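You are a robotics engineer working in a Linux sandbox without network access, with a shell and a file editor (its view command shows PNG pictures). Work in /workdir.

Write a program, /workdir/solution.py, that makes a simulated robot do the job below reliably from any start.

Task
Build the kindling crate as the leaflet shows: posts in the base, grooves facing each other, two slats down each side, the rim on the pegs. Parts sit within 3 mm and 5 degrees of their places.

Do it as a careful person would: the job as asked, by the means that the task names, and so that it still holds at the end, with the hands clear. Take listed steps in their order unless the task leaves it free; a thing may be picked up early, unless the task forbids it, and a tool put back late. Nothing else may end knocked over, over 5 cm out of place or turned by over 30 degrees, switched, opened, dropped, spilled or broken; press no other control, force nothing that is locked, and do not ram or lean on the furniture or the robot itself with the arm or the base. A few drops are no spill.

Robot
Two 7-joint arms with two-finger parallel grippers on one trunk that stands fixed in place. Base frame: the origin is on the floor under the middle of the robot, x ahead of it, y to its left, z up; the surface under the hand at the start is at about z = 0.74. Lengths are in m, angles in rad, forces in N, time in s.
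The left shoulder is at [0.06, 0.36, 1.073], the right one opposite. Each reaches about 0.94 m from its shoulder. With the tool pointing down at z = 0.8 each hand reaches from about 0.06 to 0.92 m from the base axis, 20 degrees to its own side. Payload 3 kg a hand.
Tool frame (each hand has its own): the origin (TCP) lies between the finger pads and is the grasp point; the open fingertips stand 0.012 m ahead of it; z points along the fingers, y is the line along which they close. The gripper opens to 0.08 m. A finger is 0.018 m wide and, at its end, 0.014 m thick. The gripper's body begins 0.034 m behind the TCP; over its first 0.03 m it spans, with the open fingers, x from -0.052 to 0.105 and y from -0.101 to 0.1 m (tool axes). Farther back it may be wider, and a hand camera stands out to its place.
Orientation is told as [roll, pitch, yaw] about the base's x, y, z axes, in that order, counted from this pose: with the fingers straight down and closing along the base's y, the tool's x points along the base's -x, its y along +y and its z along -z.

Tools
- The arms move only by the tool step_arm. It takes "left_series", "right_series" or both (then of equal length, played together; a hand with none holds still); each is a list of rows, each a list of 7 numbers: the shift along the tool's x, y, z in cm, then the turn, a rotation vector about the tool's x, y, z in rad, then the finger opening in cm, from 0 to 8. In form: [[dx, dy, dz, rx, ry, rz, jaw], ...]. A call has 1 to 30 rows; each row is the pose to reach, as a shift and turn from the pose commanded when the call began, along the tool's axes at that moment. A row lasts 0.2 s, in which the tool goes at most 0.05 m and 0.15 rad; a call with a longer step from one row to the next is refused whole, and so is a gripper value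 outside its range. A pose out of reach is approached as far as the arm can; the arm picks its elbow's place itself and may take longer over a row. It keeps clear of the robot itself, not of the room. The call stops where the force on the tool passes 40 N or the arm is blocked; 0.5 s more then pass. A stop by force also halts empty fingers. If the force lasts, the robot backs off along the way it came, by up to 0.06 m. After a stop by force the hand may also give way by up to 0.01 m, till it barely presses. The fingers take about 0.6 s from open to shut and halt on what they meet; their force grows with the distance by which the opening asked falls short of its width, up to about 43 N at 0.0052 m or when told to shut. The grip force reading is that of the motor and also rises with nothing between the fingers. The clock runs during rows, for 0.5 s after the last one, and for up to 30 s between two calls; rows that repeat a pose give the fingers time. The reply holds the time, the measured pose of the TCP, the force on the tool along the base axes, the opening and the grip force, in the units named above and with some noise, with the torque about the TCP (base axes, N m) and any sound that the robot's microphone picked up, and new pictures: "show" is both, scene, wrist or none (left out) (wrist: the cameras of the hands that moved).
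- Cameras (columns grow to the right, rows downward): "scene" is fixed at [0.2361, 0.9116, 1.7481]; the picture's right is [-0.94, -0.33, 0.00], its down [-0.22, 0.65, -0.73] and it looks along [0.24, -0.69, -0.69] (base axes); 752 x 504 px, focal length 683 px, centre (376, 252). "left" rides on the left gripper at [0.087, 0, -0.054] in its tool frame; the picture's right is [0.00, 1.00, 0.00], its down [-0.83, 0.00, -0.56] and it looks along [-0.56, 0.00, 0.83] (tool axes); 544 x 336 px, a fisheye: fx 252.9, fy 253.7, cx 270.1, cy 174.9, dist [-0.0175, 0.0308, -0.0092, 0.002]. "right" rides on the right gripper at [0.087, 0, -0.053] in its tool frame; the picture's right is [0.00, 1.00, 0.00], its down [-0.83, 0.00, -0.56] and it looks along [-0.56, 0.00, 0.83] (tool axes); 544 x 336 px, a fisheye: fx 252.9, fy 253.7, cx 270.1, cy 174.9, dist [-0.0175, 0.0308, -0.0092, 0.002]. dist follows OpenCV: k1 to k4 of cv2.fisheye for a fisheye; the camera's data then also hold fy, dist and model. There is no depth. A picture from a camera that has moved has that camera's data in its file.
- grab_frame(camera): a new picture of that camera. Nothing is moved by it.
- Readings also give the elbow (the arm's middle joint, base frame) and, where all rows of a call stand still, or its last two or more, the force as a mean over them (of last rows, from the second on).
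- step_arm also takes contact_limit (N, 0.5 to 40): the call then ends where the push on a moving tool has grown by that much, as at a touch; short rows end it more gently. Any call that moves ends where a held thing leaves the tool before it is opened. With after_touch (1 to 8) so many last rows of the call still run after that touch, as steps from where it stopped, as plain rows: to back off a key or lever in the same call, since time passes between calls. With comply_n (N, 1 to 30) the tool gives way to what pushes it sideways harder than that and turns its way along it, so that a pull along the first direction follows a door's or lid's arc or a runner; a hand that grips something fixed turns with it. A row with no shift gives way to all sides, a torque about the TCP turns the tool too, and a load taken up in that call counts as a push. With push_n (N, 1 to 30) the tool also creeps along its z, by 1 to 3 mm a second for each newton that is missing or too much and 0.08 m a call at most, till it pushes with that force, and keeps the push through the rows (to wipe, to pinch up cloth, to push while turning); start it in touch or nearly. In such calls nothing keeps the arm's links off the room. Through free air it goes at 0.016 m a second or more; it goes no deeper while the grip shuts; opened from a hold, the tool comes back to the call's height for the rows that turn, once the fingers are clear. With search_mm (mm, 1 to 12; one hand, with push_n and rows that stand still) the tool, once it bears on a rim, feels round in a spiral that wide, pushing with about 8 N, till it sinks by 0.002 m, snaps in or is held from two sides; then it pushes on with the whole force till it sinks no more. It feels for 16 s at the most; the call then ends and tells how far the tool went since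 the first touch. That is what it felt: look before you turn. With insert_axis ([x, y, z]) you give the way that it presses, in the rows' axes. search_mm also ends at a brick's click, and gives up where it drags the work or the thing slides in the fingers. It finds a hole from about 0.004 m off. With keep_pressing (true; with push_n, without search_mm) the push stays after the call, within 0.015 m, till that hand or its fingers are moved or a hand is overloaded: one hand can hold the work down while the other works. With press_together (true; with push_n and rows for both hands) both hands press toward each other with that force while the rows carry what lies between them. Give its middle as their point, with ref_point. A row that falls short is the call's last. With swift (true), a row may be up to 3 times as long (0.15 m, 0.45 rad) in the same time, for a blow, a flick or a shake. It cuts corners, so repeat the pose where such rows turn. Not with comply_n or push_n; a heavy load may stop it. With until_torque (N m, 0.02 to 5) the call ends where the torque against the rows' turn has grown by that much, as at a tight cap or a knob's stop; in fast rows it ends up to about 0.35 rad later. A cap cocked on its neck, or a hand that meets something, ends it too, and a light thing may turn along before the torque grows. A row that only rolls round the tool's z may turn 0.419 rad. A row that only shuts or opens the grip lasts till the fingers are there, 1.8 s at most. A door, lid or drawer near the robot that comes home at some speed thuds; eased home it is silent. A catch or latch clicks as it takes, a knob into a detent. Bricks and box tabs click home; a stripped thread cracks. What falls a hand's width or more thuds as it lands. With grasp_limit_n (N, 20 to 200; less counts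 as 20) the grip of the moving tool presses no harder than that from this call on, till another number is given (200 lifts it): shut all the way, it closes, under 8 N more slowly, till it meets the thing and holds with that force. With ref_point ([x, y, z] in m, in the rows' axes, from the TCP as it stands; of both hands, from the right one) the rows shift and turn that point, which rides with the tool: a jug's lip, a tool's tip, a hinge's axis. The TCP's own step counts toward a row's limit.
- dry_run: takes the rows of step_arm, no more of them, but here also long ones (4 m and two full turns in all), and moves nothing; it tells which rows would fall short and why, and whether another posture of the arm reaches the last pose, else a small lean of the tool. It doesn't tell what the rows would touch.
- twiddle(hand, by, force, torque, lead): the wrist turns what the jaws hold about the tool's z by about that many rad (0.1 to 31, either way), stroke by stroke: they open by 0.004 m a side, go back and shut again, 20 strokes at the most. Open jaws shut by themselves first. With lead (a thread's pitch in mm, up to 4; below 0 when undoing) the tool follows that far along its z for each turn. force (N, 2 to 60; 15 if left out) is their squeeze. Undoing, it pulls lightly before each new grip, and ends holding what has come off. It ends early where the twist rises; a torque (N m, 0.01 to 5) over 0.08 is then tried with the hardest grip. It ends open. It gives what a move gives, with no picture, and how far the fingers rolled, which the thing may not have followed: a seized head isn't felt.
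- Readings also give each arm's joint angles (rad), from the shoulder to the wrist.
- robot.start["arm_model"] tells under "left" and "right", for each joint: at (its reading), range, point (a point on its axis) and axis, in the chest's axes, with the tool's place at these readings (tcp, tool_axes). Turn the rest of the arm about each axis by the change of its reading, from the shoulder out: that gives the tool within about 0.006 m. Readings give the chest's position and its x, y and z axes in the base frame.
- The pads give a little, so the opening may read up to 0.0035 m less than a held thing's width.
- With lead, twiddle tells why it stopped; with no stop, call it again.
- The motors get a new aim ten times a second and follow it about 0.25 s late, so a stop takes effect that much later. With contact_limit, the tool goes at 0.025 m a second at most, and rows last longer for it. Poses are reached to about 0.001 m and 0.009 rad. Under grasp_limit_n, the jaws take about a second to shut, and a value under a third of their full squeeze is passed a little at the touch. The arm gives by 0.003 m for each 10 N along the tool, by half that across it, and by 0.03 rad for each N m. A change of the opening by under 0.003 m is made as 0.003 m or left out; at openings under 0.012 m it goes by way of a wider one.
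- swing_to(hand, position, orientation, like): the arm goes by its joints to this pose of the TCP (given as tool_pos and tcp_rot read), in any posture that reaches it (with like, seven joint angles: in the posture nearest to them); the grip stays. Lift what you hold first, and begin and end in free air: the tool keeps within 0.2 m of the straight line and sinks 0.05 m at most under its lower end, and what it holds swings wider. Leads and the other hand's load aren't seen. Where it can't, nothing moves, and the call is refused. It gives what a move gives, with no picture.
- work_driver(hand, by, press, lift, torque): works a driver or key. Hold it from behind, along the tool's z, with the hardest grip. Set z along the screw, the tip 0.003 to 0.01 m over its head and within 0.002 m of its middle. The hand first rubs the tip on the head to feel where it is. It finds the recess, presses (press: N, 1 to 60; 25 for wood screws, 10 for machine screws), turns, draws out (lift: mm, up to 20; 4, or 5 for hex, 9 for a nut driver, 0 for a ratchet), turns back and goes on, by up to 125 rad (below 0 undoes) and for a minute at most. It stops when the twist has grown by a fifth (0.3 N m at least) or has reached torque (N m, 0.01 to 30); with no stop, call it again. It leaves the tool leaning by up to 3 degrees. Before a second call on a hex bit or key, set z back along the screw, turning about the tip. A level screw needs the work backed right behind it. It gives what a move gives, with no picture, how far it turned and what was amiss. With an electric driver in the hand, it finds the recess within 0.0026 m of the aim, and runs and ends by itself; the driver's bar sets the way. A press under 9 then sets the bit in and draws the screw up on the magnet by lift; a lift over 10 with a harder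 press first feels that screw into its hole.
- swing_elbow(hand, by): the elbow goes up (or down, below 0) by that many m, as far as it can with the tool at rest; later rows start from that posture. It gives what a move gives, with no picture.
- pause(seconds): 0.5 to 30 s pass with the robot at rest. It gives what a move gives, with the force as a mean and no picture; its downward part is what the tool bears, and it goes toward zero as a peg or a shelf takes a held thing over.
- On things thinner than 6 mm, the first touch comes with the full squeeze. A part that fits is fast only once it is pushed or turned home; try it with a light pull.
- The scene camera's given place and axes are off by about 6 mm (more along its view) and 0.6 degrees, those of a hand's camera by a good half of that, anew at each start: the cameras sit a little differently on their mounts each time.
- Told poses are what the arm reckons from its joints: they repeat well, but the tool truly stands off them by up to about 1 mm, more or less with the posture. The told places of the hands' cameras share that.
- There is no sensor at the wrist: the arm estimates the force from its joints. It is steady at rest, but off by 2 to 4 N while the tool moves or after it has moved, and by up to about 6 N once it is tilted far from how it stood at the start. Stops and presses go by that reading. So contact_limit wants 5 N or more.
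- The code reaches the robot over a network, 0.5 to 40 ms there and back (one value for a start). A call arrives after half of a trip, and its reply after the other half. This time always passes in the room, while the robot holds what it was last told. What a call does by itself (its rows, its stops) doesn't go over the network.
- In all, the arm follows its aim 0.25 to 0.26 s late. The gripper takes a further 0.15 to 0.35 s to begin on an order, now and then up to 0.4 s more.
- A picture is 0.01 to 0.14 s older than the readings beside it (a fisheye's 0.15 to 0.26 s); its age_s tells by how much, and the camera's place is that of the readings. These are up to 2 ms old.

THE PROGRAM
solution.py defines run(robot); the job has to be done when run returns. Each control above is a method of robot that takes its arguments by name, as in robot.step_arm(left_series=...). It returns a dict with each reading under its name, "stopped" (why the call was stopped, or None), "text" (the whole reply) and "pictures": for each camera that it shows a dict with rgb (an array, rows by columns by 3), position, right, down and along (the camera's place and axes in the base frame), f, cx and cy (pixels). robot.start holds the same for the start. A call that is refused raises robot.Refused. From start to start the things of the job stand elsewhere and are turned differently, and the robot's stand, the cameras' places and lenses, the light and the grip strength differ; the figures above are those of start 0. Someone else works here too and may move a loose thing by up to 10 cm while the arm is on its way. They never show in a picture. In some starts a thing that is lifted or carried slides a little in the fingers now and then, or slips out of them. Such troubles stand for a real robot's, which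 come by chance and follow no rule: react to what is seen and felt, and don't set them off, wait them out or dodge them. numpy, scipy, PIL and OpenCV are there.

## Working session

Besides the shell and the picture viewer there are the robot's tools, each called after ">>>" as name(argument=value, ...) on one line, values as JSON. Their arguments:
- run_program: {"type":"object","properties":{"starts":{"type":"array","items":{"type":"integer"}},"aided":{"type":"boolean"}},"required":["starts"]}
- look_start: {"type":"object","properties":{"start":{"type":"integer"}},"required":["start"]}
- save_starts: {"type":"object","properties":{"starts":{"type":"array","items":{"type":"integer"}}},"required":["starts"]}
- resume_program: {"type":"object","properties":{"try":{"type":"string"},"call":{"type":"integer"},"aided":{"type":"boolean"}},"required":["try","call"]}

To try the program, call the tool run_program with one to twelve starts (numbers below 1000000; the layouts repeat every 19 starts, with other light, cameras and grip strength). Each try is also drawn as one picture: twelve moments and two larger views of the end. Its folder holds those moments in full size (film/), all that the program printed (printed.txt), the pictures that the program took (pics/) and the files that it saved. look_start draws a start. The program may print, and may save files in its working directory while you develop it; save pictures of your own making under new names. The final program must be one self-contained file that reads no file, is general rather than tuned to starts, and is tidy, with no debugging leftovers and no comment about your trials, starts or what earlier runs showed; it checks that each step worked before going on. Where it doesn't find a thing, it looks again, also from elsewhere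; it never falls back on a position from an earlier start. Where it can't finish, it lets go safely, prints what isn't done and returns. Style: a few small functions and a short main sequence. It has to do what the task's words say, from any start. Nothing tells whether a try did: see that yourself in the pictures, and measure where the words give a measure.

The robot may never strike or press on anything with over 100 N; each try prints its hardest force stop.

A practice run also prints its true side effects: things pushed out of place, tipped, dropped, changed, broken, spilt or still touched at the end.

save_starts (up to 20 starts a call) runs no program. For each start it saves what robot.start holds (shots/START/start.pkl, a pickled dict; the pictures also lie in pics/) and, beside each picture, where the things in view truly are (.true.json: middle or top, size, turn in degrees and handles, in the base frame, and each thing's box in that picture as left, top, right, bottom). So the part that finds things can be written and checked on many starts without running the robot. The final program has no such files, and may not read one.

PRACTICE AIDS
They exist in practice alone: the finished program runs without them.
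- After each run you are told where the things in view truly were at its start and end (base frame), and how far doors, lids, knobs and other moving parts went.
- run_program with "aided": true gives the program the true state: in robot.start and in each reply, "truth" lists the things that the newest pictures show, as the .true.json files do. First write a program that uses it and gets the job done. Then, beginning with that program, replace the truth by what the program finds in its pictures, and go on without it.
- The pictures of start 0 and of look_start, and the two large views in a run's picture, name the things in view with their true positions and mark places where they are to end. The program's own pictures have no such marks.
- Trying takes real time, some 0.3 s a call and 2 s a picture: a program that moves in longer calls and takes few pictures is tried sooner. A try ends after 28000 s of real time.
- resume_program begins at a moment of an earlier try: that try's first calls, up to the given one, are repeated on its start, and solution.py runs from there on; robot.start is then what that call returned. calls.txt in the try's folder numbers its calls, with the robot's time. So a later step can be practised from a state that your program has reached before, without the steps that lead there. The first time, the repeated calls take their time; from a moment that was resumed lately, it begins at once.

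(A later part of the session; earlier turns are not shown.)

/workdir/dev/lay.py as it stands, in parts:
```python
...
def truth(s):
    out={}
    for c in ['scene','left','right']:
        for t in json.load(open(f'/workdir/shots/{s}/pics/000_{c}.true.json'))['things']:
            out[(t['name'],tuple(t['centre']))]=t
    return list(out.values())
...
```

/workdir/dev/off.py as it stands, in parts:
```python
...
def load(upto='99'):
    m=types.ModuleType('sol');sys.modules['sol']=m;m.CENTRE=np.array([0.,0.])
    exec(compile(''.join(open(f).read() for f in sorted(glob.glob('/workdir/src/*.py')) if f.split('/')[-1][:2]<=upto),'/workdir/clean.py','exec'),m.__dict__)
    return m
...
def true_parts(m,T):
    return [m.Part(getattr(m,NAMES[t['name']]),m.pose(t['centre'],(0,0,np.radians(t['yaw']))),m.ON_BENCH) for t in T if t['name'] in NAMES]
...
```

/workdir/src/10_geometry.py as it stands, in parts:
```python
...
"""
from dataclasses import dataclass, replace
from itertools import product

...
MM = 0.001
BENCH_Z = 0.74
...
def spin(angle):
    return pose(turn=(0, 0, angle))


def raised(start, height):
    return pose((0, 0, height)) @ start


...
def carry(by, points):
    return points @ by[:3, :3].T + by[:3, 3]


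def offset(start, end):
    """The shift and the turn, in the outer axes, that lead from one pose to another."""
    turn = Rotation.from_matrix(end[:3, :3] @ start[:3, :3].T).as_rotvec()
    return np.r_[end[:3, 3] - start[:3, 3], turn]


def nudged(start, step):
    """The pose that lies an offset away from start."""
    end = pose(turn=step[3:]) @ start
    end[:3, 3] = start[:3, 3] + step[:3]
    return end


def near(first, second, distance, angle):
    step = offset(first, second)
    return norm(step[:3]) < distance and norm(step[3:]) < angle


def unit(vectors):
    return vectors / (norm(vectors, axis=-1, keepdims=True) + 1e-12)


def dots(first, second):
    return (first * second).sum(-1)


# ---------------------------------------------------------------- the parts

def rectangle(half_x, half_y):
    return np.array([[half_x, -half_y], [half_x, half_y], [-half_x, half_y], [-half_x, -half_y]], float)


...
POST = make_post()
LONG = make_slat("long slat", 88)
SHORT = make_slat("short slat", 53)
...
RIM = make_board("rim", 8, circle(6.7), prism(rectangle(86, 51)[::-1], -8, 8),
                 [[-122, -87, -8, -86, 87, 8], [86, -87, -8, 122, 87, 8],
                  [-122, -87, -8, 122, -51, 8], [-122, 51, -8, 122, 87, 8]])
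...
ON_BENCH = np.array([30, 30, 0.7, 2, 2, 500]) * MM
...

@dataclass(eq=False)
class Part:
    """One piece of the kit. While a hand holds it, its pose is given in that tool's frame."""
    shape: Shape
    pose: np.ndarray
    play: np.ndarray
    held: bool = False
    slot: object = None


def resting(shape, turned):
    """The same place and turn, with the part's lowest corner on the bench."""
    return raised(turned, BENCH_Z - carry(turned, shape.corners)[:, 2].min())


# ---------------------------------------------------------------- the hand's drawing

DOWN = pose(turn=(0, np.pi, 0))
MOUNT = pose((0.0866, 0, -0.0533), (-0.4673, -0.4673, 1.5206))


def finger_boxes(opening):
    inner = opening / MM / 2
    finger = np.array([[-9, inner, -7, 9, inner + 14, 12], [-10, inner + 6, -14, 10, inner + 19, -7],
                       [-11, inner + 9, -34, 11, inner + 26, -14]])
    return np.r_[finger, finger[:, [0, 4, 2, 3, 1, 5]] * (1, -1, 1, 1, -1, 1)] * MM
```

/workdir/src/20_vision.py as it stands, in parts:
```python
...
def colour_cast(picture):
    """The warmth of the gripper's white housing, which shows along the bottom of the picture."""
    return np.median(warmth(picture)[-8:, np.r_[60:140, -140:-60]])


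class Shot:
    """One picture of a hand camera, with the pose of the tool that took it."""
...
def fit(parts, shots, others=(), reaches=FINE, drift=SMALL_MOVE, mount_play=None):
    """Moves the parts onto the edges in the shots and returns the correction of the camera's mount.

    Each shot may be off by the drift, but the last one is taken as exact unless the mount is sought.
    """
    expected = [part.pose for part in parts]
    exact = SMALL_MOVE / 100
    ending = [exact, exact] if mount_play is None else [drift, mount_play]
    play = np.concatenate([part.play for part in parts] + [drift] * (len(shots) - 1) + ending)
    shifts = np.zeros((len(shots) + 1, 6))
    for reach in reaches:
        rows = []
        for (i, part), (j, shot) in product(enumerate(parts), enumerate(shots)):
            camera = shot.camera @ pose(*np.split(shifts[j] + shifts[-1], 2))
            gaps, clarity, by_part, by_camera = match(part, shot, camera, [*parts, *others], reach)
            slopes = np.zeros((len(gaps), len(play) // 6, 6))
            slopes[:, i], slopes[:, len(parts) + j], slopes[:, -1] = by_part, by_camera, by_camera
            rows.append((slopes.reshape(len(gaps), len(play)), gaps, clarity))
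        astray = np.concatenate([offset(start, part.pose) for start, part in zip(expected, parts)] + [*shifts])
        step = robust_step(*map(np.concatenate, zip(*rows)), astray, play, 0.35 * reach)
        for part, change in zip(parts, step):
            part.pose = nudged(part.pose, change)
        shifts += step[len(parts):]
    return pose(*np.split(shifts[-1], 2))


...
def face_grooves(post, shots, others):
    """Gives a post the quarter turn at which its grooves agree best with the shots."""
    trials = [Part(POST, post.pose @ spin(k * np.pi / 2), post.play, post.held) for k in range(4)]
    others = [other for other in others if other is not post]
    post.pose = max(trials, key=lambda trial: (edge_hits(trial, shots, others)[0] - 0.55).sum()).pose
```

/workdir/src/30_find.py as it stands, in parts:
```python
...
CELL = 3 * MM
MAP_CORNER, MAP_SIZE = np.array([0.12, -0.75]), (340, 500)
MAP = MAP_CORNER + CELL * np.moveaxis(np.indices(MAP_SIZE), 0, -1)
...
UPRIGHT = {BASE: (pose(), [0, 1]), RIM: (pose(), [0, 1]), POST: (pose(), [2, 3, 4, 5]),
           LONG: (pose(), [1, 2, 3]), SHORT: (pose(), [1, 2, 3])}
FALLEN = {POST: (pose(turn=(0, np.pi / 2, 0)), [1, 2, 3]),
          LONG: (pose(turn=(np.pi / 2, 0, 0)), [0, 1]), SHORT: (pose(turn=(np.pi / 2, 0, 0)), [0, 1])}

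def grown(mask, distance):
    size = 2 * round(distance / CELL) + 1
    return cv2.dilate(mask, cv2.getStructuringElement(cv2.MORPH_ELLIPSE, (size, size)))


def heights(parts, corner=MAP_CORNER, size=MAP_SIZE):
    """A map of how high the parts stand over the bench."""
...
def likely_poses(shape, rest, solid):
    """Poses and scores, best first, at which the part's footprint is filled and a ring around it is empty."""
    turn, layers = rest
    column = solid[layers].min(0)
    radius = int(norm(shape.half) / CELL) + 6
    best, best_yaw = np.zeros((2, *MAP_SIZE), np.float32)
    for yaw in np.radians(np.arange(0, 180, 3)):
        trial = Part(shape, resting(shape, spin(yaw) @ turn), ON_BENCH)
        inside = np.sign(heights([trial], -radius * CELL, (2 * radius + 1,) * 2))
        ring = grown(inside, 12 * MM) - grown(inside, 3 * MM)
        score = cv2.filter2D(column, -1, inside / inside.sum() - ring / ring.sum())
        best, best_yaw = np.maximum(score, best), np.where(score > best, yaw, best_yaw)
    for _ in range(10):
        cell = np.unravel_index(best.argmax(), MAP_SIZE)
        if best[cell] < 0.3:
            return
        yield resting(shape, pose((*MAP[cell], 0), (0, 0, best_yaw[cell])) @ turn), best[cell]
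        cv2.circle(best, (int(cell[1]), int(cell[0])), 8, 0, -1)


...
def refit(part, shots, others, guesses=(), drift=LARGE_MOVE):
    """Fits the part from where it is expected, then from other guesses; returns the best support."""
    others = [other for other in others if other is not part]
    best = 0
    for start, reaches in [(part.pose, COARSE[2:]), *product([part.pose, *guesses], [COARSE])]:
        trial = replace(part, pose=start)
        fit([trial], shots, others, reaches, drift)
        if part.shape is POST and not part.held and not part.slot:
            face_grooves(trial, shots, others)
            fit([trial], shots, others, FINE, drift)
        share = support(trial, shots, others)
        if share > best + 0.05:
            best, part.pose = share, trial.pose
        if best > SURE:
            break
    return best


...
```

```bash
cd /workdir && python - <<'E'
p='src/10_geometry.py';s=open(p).read()
s=s.replace("from dataclasses import dataclass, replace\n","from copy import copy\nfrom dataclasses import dataclass\nfrom functools import cache\n")
a=s.index('@dataclass(eq=False)\nclass Part');b=s.index('def resting')
s=s[:a]+'''class Part:
    """One piece of the kit. In a hand, its pose is in that tool's frame; in the crate, it follows the base."""

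    def __init__(self, shape, where, play=ON_BENCH, base=None, slot=None):
        self.shape, self.play, self.base, self.slot, self.held = shape, play, base, slot, False
        self.pose = where

    @property
    def pose(self):
        return self.base.pose @ self.local if self.base else self.local

    @pose.setter
    def pose(self, where):
        self.local = inv(self.base.pose) @ where if self.base else where


@dataclass(eq=False)
class Slot:
    """A part's place in the base's frame, and how far it slides down from first entering."""
    shape: Shape
    place: np.ndarray
    depth: float


def slat_course(z):
    depth = 0.1198 - z
    return [slot for side in (1, -1) for slot in (Slot(LONG, pose((0, 0.065 * side, z)), depth),
                                                  Slot(SHORT, pose((0.1 * side, 0, z)) @ QUARTERS[1], depth))]


SOCKETS = [Slot(POST, pose((-x, -y, 0.056)) @ QUARTERS[k - 1], 0.016) for k, (x, y) in enumerate(rectangle(0.1, 0.065))]
COURSES = [SOCKETS, slat_course(0.031), slat_course(0.075), [Slot(RIM, pose((0, 0, 0.1058)), 0.0212)]]


'''+s[b:]
s=s.replace('''def raised(''','''def pitch(degrees):
    return pose(turn=(0, np.radians(degrees), 0))


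def roll(degrees):
    return pose(turn=(np.radians(degrees), 0, 0))


def raised(''')
s=s.replace('''    return (first * second).sum(-1)

''','''    return (first * second).sum(-1)


QUARTERS = [spin(k * np.pi / 2) for k in range(4)]

''')
s=s.replace("    return points @ by[:3, :3].T + by[:3, 3]\n","    return points @ by[:3, :3].T + by[:3, 3]\n\n\ndef carry_each(poses, points):\n    return points @ poses[:, :3, :3].transpose(0, 2, 1) + poses[:, None, :3, 3]\n")
s=s.replace("DOWN = pose(turn=(0, np.pi, 0))","DOWN = pitch(180)")
s=s.rstrip()+'''


def box_skin(box, spacing):
    """Points all over the faces of a box."""
    axes = [np.linspace(low, high, int(np.ceil((high - low) / spacing)) + 1) for low, high in zip(box[:3], box[3:])]
    points = np.array(list(product(*axes)))
    return points[((points == box[:3]) | (points == box[3:])).any(1)]


@cache
def hand_skin(opening):
    """Points all over the fingers, the gripper's body, the wrist and the camera on its stalk."""
    body = np.array([[-20, -101, -58, 20, 101, -34], [-52, -16, -82, -28, 16, -46]]) * MM
    wrist = np.array([[-26, -101, -112, 26, 101, -82], [-80, -80, -160, 80, 80, -120]]) * MM
    camera = carry(pose((0.094, 0, -0.067)) @ pitch(45), box_skin(np.array([-12, -13, -12, 12, 13, 12]) * MM, 0.01))
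    stalk = carry(pose((0.054, 0, -0.084)) @ pitch(-21), box_skin(np.array([-28, -9, -5, 28, 9, 5]) * MM, 0.01))
    return np.concatenate([camera, stalk] + [box_skin(box, 0.0135) for box in (*finger_boxes(opening), *body)]
                          + [box_skin(box, 0.041) for box in wrist])


'''
open(p,'w').write(s)

p='src/20_vision.py';s=open(p).read()
s=s.replace('''    expected = [part.pose for part in parts]
''','''    expected = [copy(part) for part in parts]
''').replace("offset(start, part.pose) for start, part","offset(start.pose, part.pose) for start, part")
s=s.replace('''            rows.append((slopes.re''','''            if part.base is parts[0]:
                lever = part.pose[:3, 3] - part.base.pose[:3, 3]
                slopes[:, 0] = np.c_[by_part[:, :3], by_part[:, 3:] + np.cross(lever, by_part[:, :3])]
            rows.append((slopes.re''')
s=s.replace('''    trials = [Part(POST, post.pose @ spin(k * np.pi / 2), post.play, post.held) for k in range(4)]
    others = [other for other in others if other is not post]
''','''    trials = [Part(POST, post.pose @ quarter) for quarter in QUARTERS]
''')
s=s.replace("unless the mount is sought.\n","unless the mount is sought.\n    A base that comes first is also moved by the parts that stand in it.\n")
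open(p,'w').write(s)
p='src/30_find.py';s=open(p).read()
s=s.replace("        trial = replace(part, pose=start)\n","        trial = copy(part)\n        trial.pose = start\n")
s=s.replace("pose(turn=(0, np.pi / 2, 0))","pitch(90)").replace("pose(turn=(np.pi / 2, 0, 0))","roll(90)").replace(", ON_BENCH)",")")
s=s.replace("[1, 2, 3]),\n          LONG: (roll","[1, 2, 3]), LONG: (roll")
open(p,'w').write(s)
E
cat > src/40_hand.py <<'E'
# ---------------------------------------------------------------- the hands

BRISK, GENTLE, CREEP = 0.045, 0.005, 0.0015  # metres a row


def eased(length, pace):
    """Shares of a way, one a row, that begin and end softly."""
    count = int(np.ceil(1.5 * length / pace))
    shares = np.arange(1, count + 1) / max(count, 1)
    return shares * shares * (3 - 2 * shares)


class Hand:
    """One arm with its gripper and its camera."""

    def __init__(self, robot, name, side):
        self.robot, self.name, self.side = robot, name, side
        self.shoulder = robot.start["chest position"] + np.array([0.06, 0.36 * side, 0])
        self.home = self.from_polar([0.6 * side, 0.4, 1.1, 0, 0, 0])
        self.mount, self.cast = MOUNT, colour_cast(robot.start["pictures"][name])
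        self.out_of_reach = []
        self.read(robot.start)
        self.aim, self.jaw, self.load = self.tool, 0.08, None

    def read(self, reply):
        turn = Rotation.from_euler("xyz", reply[f"{self.name}_tcp_rot"]).as_rotvec()
        self.tool = pose(reply[f"{self.name}_tool_pos"], turn) @ DOWN
        self.opening = reply[f"{self.name}_gripper_width"]

    def to_polar(self, tools):
        """Heading and distance from the shoulder, height, two tilts, and the wrist's twist from mid-range."""
        x, y = (tools[..., :2, 3] - self.shoulder[:2]).T
        heading = np.arctan2(y, x)
        turn = Rotation.from_euler("z", -heading) * Rotation.from_matrix((tools @ DOWN)[..., :3, :3])
        yaw = 2 * np.arctan2(*turn.as_quat().T[2:])
        tilt = (turn * Rotation.from_euler("z", -yaw)).as_rotvec().T
        twist = (yaw + self.side * np.pi / 4 + np.pi) % (2 * np.pi) - np.pi
        return np.array([heading, np.hypot(x, y), tools[..., 2, 3], tilt[0], tilt[1], twist])

    def from_polar(self, polar):
        heading, distance, z, *tilt, twist = polar
        return (pose((*self.shoulder[:2], z), (0, 0, heading)) @ pose((distance, 0, 0), (*tilt, 0))
                @ spin(twist - self.side * np.pi / 4) @ DOWN)

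    def wrists(self, tools):
        """Where the middle of the wrist is at these poses of the tool."""
        along = tools[:, :3, 2]
        outward = tools[:, :3, 3] - 0.207 * along - self.shoulder
        return self.shoulder + outward - 0.088 * unit(outward - dots(outward, along)[:, None] * along)

    def strain(self, tools):
        """A cost that grows as poses near the arm's limits, and is infinite beyond them."""
        span = norm(self.wrists(tools) - self.shoulder, axis=1)
        slack = np.array([(0.708 - span) / 0.03, (span - 0.232) / 0.03, (2.7 - abs(self.to_polar(tools)[5])) / 0.4,
                          (0.25 + self.side * tools[:, 1, 3]) / 0.1, (-tools[:, 2, 2] - 0.55) / 0.1])
        for missed in self.out_of_reach:
            slack[0, norm((tools - missed)[:, :3] * (1, 1, 1, 5), axis=(1, 2)) < 0.4] = -1
        return np.where((slack < 0).any(0), np.inf, (np.clip(1 - slack, 0, 1) ** 2).sum(0))

    def arc(self, start, goal):
        """Poses, one a row, along a way that bends round the shoulder."""
        first, way = self.to_polar(start), self.to_polar(goal) - self.to_polar(start)
        length = norm(way[:3] * (first[1] + max(way[1], 0), 1, 1))
        angle = abs(way[0]) + norm(way[3:])
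        return [self.from_polar(first + share * way) for share in eased(max(length, angle / 3), BRISK)]

    def follow(self, poses, **options):
        """Runs through the poses. False if a touch, or the loss of the load, stopped the hand."""
        for first in range(0, len(poses), 20):
            leg = poses[first:first + 20]
            steps = [offset(pose(), inv(self.aim) @ goal) for goal in leg]
            rows = [np.r_[100 * step[:3], step[3:], 100 * self.jaw].tolist() for step in steps]
            reply = self.robot.step_arm(**{f"{self.name}_series": rows}, **options)
            self.read(reply)
            arrived = not reply["stopped"] and near(self.tool, leg[-1], 4 * MM, 0.025)
            self.aim = leg[-1] if arrived else self.tool
            if not arrived:
                if not reply["stopped"]:
                    self.out_of_reach.append(leg[-1])
                return False
        return True

    def move(self, goal, pace=BRISK, rest=0, **options):
        """Goes straight to the goal and rests there for so many rows."""
        way = offset(self.aim, goal)
        count = int(max(norm(way[:3]), norm(way[3:]) / 3) / pace) + 1
        return self.follow([nudged(self.aim, way * (k + 1) / count) for k in range(count)] + [goal] * rest, **options)

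    def set_jaw(self, jaw):
        self.jaw = jaw
        self.follow([self.aim] * 2)

    def shot(self):
        return Shot(self, self.robot.grab_frame(camera=self.name)["pictures"][self.name], self.opening)


E
cat > src/50_plan.py <<'E'
# ---------------------------------------------------------------- planning

@dataclass(eq=False)
class Grasps:
    """The ways to grip a shape: tool poses in its frame, the widths gripped, and what speaks against each."""
    tools: np.ndarray
    widths: np.ndarray
    costs: np.ndarray


JAW_GAP = 14 * MM
HANDLING = 4


def post_grasps():
    for quarter, tilt in product(QUARTERS, (-45, -20, 0, 15, 30, 45)):
        yield quarter @ pose((0, 0, 0.033 - abs(tilt) * 1e-4)) @ pitch(tilt), 0.036, abs(tilt - 3) / 30


def slat_grasps(half):
    shifts = [side * x for x in (4 * MM, 9 * MM, 16 * MM, 26 * MM, 0.7 * half, half - 9 * MM) for side in (1, -1)]
    best_tilt = 20 if half > 0.07 else 0
    for x, z, tilt in product(shifts, (0.012, 0.018), (-45, -30, -15, 0, 10, 20, 30, 45)):
        yield pose((x, 0, z)) @ pitch(tilt), 0.012, abs(tilt - best_tilt) / 30 + 15 * abs(x) + 40 * (z - 0.012)
    for side, tilt in product((1, -1), (-45, 45)):
        yield pose((side * (half - 14 * MM), 0, 0.006)) @ pitch(tilt), 0.012, 2
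        yield roll(-90) @ spin((1 - side) * np.pi / 2) @ pose((half - 8 * MM, 0, 0.0105)) @ pitch(tilt), 0.044, 2


def rim_grasps():
    for k, x, tilt in product(range(4), (-0.03, 0, 0.03), (-20, 0, 20, 35)):
        across = (0.069, 0.104)[k % 2]
        for side in (1, -1):
            where = QUARTERS[k] @ pose((x, side * across, 0.006 + abs(tilt) * 1e-4))
            yield where @ pitch(tilt), 0.036, abs(tilt - 20) / 40 + 20 * abs(x) + 0.8 * (k % 2)


@cache
def grasps_of(shape):
    """All grasps at which nothing but the pads touches the part."""
    kept = []
    for tool, width, cost in {POST: post_grasps(), RIM: rim_grasps()}.get(shape, slat_grasps(shape.half[0])):
        skin = carry(tool @ DOWN, hand_skin(width + JAW_GAP))[:, None]
        if not ((skin > shape.boxes[:, :3] - 2 * MM) & (skin < shape.boxes[:, 3:] + 2 * MM)).all(2).any():
            kept.append((tool @ DOWN, width, cost + HANDLING))
    return Grasps(*map(np.array, zip(*kept)))


def twins(shape, where):
    """The poses at which a part looks just the same."""
    turns = {POST: [pose()], RIM: QUARTERS[::2]}.get(shape, [*QUARTERS[::2], pitch(180), roll(180)])
    return [where @ turn for turn in turns]


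class Terrain:
    """How high things stand on the bench, as maps with growing margins round them."""

    def __init__(self, fixtures, parts):
        tops = np.maximum(fixtures, heights(parts))
        self.maps = {margin: grown(tops, margin * MM) + BENCH_Z for margin in (0, 3, 9, 24)}
        self.maps[100] = cv2.dilate(tops, np.ones((61, 61), np.uint8)) + BENCH_Z

    def headroom(self, points, margin):
        """How far the points stay above all that stands within the margin of them."""
        cells = np.clip(((points[..., :2] - MAP_CORNER) / CELL + 0.5).astype(int), 0, np.array(MAP_SIZE) - 1)
        return points[..., 2] - self.maps[margin][cells[..., 0], cells[..., 1]]

    def crowding(self, hand, tools, opening):
        """A cost that grows as the hand nears other things, and is infinite where it would touch."""
        skin, wrists = carry_each(tools, hand_skin(opening)), hand.wrists(tools)
        forearm = np.stack([wrists, wrists + 0.12 * unit(hand.shoulder - wrists)], 1)
        elbow_room = self.headroom(forearm, 100).min(1)
        tips = skin[..., 2] < BENCH_Z + 8 * MM
        cost = sum(price * ((self.headroom(skin, margin) < np.where(tips, 0, above * MM)).any(1))
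                   for margin, above, price in ((3, 2, 2.0), (9, 6, 0.7), (24, 8, 0.2)))
        touching = (self.headroom(skin, 0).min(1) < 0.5 * MM) | (elbow_room < 0.065)
        return np.where(touching, np.inf, cost + 2 * (elbow_room < 0.085))

    def costs(self, hand, grasps, where, gap=JAW_GAP):
        """What it costs this hand to use each of the grasps on a part at this pose."""
        tools = where @ grasps.tools
        costs = hand.strain(tools) + hand.strain(raised(tools, 0.14))
        for width in set(grasps.widths):
            live = np.isfinite(costs) & (grasps.widths == width)
            if live.any():
                costs[live] += self.crowding(hand, tools[live], width + gap)
        return costs

    def free_spots(self, radius):
        """The roomiest spots on the bench, if they are at least so wide, each with a cost."""
        room = CELL * cv2.distanceTransform((self.maps[0] < BENCH_Z + MM).astype(np.uint8), cv2.DIST_L2, 5)
        inland = (abs(MAP[..., 0] - 0.53) < 0.23) & (abs(MAP[..., 1]) < 0.5) & (room > radius)
        worth = np.where(inland, np.minimum(room, 0.13) + 0.1 - 0.1 * norm(MAP - (0.5, 0), axis=2), 0)
        for _ in range(7):
            cell = np.unravel_index(worth.argmax(), MAP_SIZE)
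            if worth[cell] > 0:
                yield MAP[cell], 10 * (0.23 - worth[cell])
            worth[norm(MAP - MAP[cell], axis=2) < 0.12] = 0


@dataclass(eq=False)
class Stop:
    """A pose at which a part can be put down, and what it costs to get it into the crate from there."""
    pose: np.ndarray
    onward: float = 0
    slot: Slot = None


def waystations(shape, hands, terrain, goals, later=None):
    """Stops on the bench where the part can be gripped anew, or by the other hand."""
    grasps, later = grasps_of(shape), later or terrain
    rests = [pose()] if shape in (POST, RIM) else [pose(), pitch(90), pitch(-90)]
    spots = later.free_spots(norm(shape.half[:2]) + 8 * MM)
    stops = [Stop(resting(shape, pose((*spot, 0), (0, 0, k * np.pi / 4)) @ rest), cost + 3 * (rest[2, 2] < 0.5))
             for (spot, cost), rest, k in product(spots, rests, range(8))]
    costs = np.array([[later.costs(hand, grasps, stop.pose) for hand in hands] for stop in stops]
                     + [[terrain.costs(hand, grasps, goal.pose) for hand in hands] for goal in goals])
    onward = np.r_[np.full(len(stops), np.inf), [goal.onward for goal in goals]]
    for _ in range(3):
        carrying = (costs + onward[:, None, None]).min(0) + grasps.costs
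        onward[:len(stops)] = (costs + carrying).min((1, 2))[:len(stops)] + [stop.onward for stop in stops]
    return [Stop(stop.pose, cost) for stop, cost in zip(stops, onward) if np.isfinite(cost)]


@dataclass(eq=False)
class Pick:
    """A way to pick a part up: the tool's pose in the part's frame, and the part's pose once gripped."""
    cost: float
    part: Part = None
    hand: Hand = None
    tool: np.ndarray = None
    gripped: np.ndarray = None
    width: float = 0
    opening: float = 0


def best_pick(part, hands, terrain, stops=None):
    """The cheapest way to pick the part up for one of the stops. A far slat may be tipped by the pads."""
    grasps, picks = grasps_of(part.shape), []
    on_edge = part.shape in (LONG, SHORT) and abs(part.pose[2, 2]) > 0.99 and part.pose[2, 3] < BENCH_Z + 0.03
    for hand in hands:
        onward = np.min([terrain.costs(hand, grasps, stop.pose) + stop.onward for stop in stops or []]
                        + [np.full(len(grasps.costs), 0 if stops is None else np.inf)], axis=0)
        for where, lean in product(twins(part.shape, part.pose), (0, 15, -15, 25, -25) if on_edge else (0,)):
            where = where @ pose((0, 0, 0.011)) @ roll(lean) @ pose((0, 0, -0.011))
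            gap = JAW_GAP + abs(lean) * 0.3 * MM
            costs = terrain.costs(hand, grasps, where, gap) + grasps.costs + onward + abs(lean) / 5
            k = costs.argmin()
            picks.append(Pick(costs[k], part, hand, inv(part.pose) @ where @ grasps.tools[k], inv(grasps.tools[k]),
                              grasps.widths[k], grasps.widths[k] + gap))
    return min(picks, key=lambda pick: pick.cost)


E
cat > dev/tp.py <<'E'
from off import *
from lay import truth
import cv2
m=load('50')
class R: pass
for sh in (m.POST,m.LONG,m.SHORT,m.RIM): print(sh.name,len(m.grasps_of(sh).costs),(m.grasps_of(sh).widths>.04).sum(),len(m.hand_skin(.026)))
def goals(base,slots,shape): return [m.Stop(w,0,s) for s in slots if s.shape is shape for w in m.twins(shape,m.raised(base.pose@s.place,.003*(shape is m.SHORT)))]
for st in range(19):
    r=R();r.start=pickle.load(open(f'../shots/{st}/start.pkl','rb'));hands=[m.Hand(r,'left',1),m.Hand(r,'right',-1)]
    Q=true_parts(m,truth(st));base=[q for q in Q if q.shape is m.BASE][0];fx=np.zeros(m.MAP_SIZE,np.float32);t0=time.time()
    crate=[[m.Part(s.shape,base.pose@s.place) for s in c] for c in m.COURSES]
    out=[]
    for i,c in enumerate(m.COURSES):
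        T=m.Terrain(fx,[base]+sum(crate[:i],[]))
        out.append(' '.join('/'.join('%.0f'%min(9,min((T.costs(h,m.grasps_of(s.shape),g.pose)+m.grasps_of(s.shape).costs).min()-4 for g in goals(base,[s],s.shape))) for h in hands) for s in c))
    o2=[]
    for q in Q:
        if q is base: continue
        cs=[min(9,m.best_pick(q,hands,m.Terrain(fx,[p for p in Q if p is not q and (p.shape is not m.POST or n==0)]+sum(crate[:n],[]))).cost-4) for n in ((0,) if q.shape is m.POST else (0,1,3))]
        if max(cs)>1.5:o2.append(q.shape.name[0]+'(%.2f,%.2f)'%tuple(q.pose[:2,3])+'/'.join('%.1f'%c for c in cs))
    print(st,base.pose[:2,3],' | '.join(out),'\n      ',*o2,'%.0fs'%(time.time()-t0))
E
cd dev && OMP_NUM_THREADS=1 python tp.py
```

```text
post 24 0 520
long slat 159 2 520
short slat 179 4 520
rim 96 0 520
0 [ 0.52 -0.1 ] 0/0 0/0 0/0 0/0 | 0/0 1/1 0/0 1/1 | 0/0 0/0 0/0 0/0 | 0/0 
       s(0.41,-0.24)0.3/0.8/3.6 3s
1 [ 0.41 -0.02] 0/0 0/0 0/0 0/0 | 0/0 1/1 0/0 1/1 | 0/0 0/0 0/0 0/0 | 0/0 
       4s
2 [0.62 0.09] 0/1 0/0 0/0 0/0 | 0/2 1/1 0/0 1/2 | 0/1 0/0 0/0 0/1 | 0/0 
       3s
3 [ 0.65 -0.06] 1/0 1/0 0/0 0/0 | 0/0 1/1 0/0 9/1 | 0/0 0/0 0/0 9/0 | 0/0 
       s(0.92,-0.31)1.5/1.5/1.5 3s
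4 [0.71 0.11] 0/0 0/0 0/1 0/9 | 0/2 2/9 0/0 1/1 | 0/1 1/9 0/0 0/0 | 0/0 
       3s
5 [0.57 0.05] 0/0 0/0 0/0 0/0 | 0/0 1/1 0/0 1/1 | 0/0 0/0 0/0 0/0 | 0/0 
       s(0.73,-0.00)2.4/0.1/0.1 4s
6 [ 0.56 -0.05] 0/0 0/0 0/0 0/0 | 0/0 1/1 0/0 1/1 | 0/0 0/0 0/0 0/0 | 0/0 
       4s
7 [0.7  0.07] 1/1 0/2 0/0 0/0 | 0/0 1/1 0/0 2/9 | 0/0 0/0 0/0 1/9 | 0/0 
       3s
8 [0.73 0.11] 1/1 0/9 0/1 0/0 | 0/0 1/1 0/9 9/9 | 0/0 0/0 0/2 3/9 | 0/0 
       s(0.91,0.14)9.0/9.0/9.0 3s
9 [0.56 0.12] 0/2 0/1 0/0 0/0 | 0/1 1/1 0/0 1/2 | 0/0 0/0 0/0 0/1 | 0/0 
       s(0.80,0.01)3.4/1.6/1.6 4s
10 [0.61 0.09] 0/1 0/0 0/0 0/0 | 0/2 1/1 0/0 1/1 | 0/1 0/0 0/0 0/1 | 0/0 
       l(0.81,0.09)2.6/2.5/2.5 s(0.76,0.13)0.8/0.3/9.0 4s
11 [ 0.58 -0.04] 0/0 0/0 0/0 0/0 | 0/0 1/1 0/0 1/1 | 0/0 0/0 0/0 0/0 | 0/0 
       l(0.73,0.02)0.4/0.5/2.0 s(0.82,-0.10)2.4/2.4/2.4 s(0.91,-0.38)2.4/2.4/2.4 3s
12 [0.67 0.1 ] 0/9 0/1 0/0 0/0 | 0/9 1/1 0/0 1/9 | 0/2 0/0 0/0 0/2 | 0/0 
       l(0.85,0.03)2.5/3.7/9.0 3s
13 [0.62 0.01] 0/0 0/0 0/0 0/0 | 0/0 1/1 0/0 1/1 | 0/0 0/0 0/0 0/0 | 0/0 
       l(0.77,0.03)1.3/1.9/3.4 s(0.86,-0.27)3.1/3.1/3.1 3s
14 [0.43 0.07] 0/0 0/0 0/0 0/0 | 0/0 1/1 0/0 1/1 | 0/0 0/0 0/0 0/0 | 0/0 
       3s
15 [0.59 0.09] 0/1 0/1 0/0 0/0 | 0/1 1/1 0/0 1/1 | 0/0 0/0 0/0 0/1 | 0/0 
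       s(0.86,-0.30)2.9/2.9/2.9 3s
16 [0.63 0.12] 0/0 0/2 0/1 0/0 | 0/0 1/1 0/1 1/4 | 0/0 0/0 0/0 0/1 | 0/0 
       p(0.31,0.38)1.8 3s
17 [ 0.39 -0.03] 0/0 0/0 0/0 0/0 | 0/0 1/1 0/0 1/1 | 0/0 0/0 0/0 0/0 | 0/0 
       s(0.81,-0.01)1.8/1.8/1.8 3s
18 [ 0.57 -0.02] 0/0 0/0 0/0 0/0 | 0/0 1/1 0/0 1/1 | 0/0 0/0 0/0 0/0 | 0/0 
       3s
```

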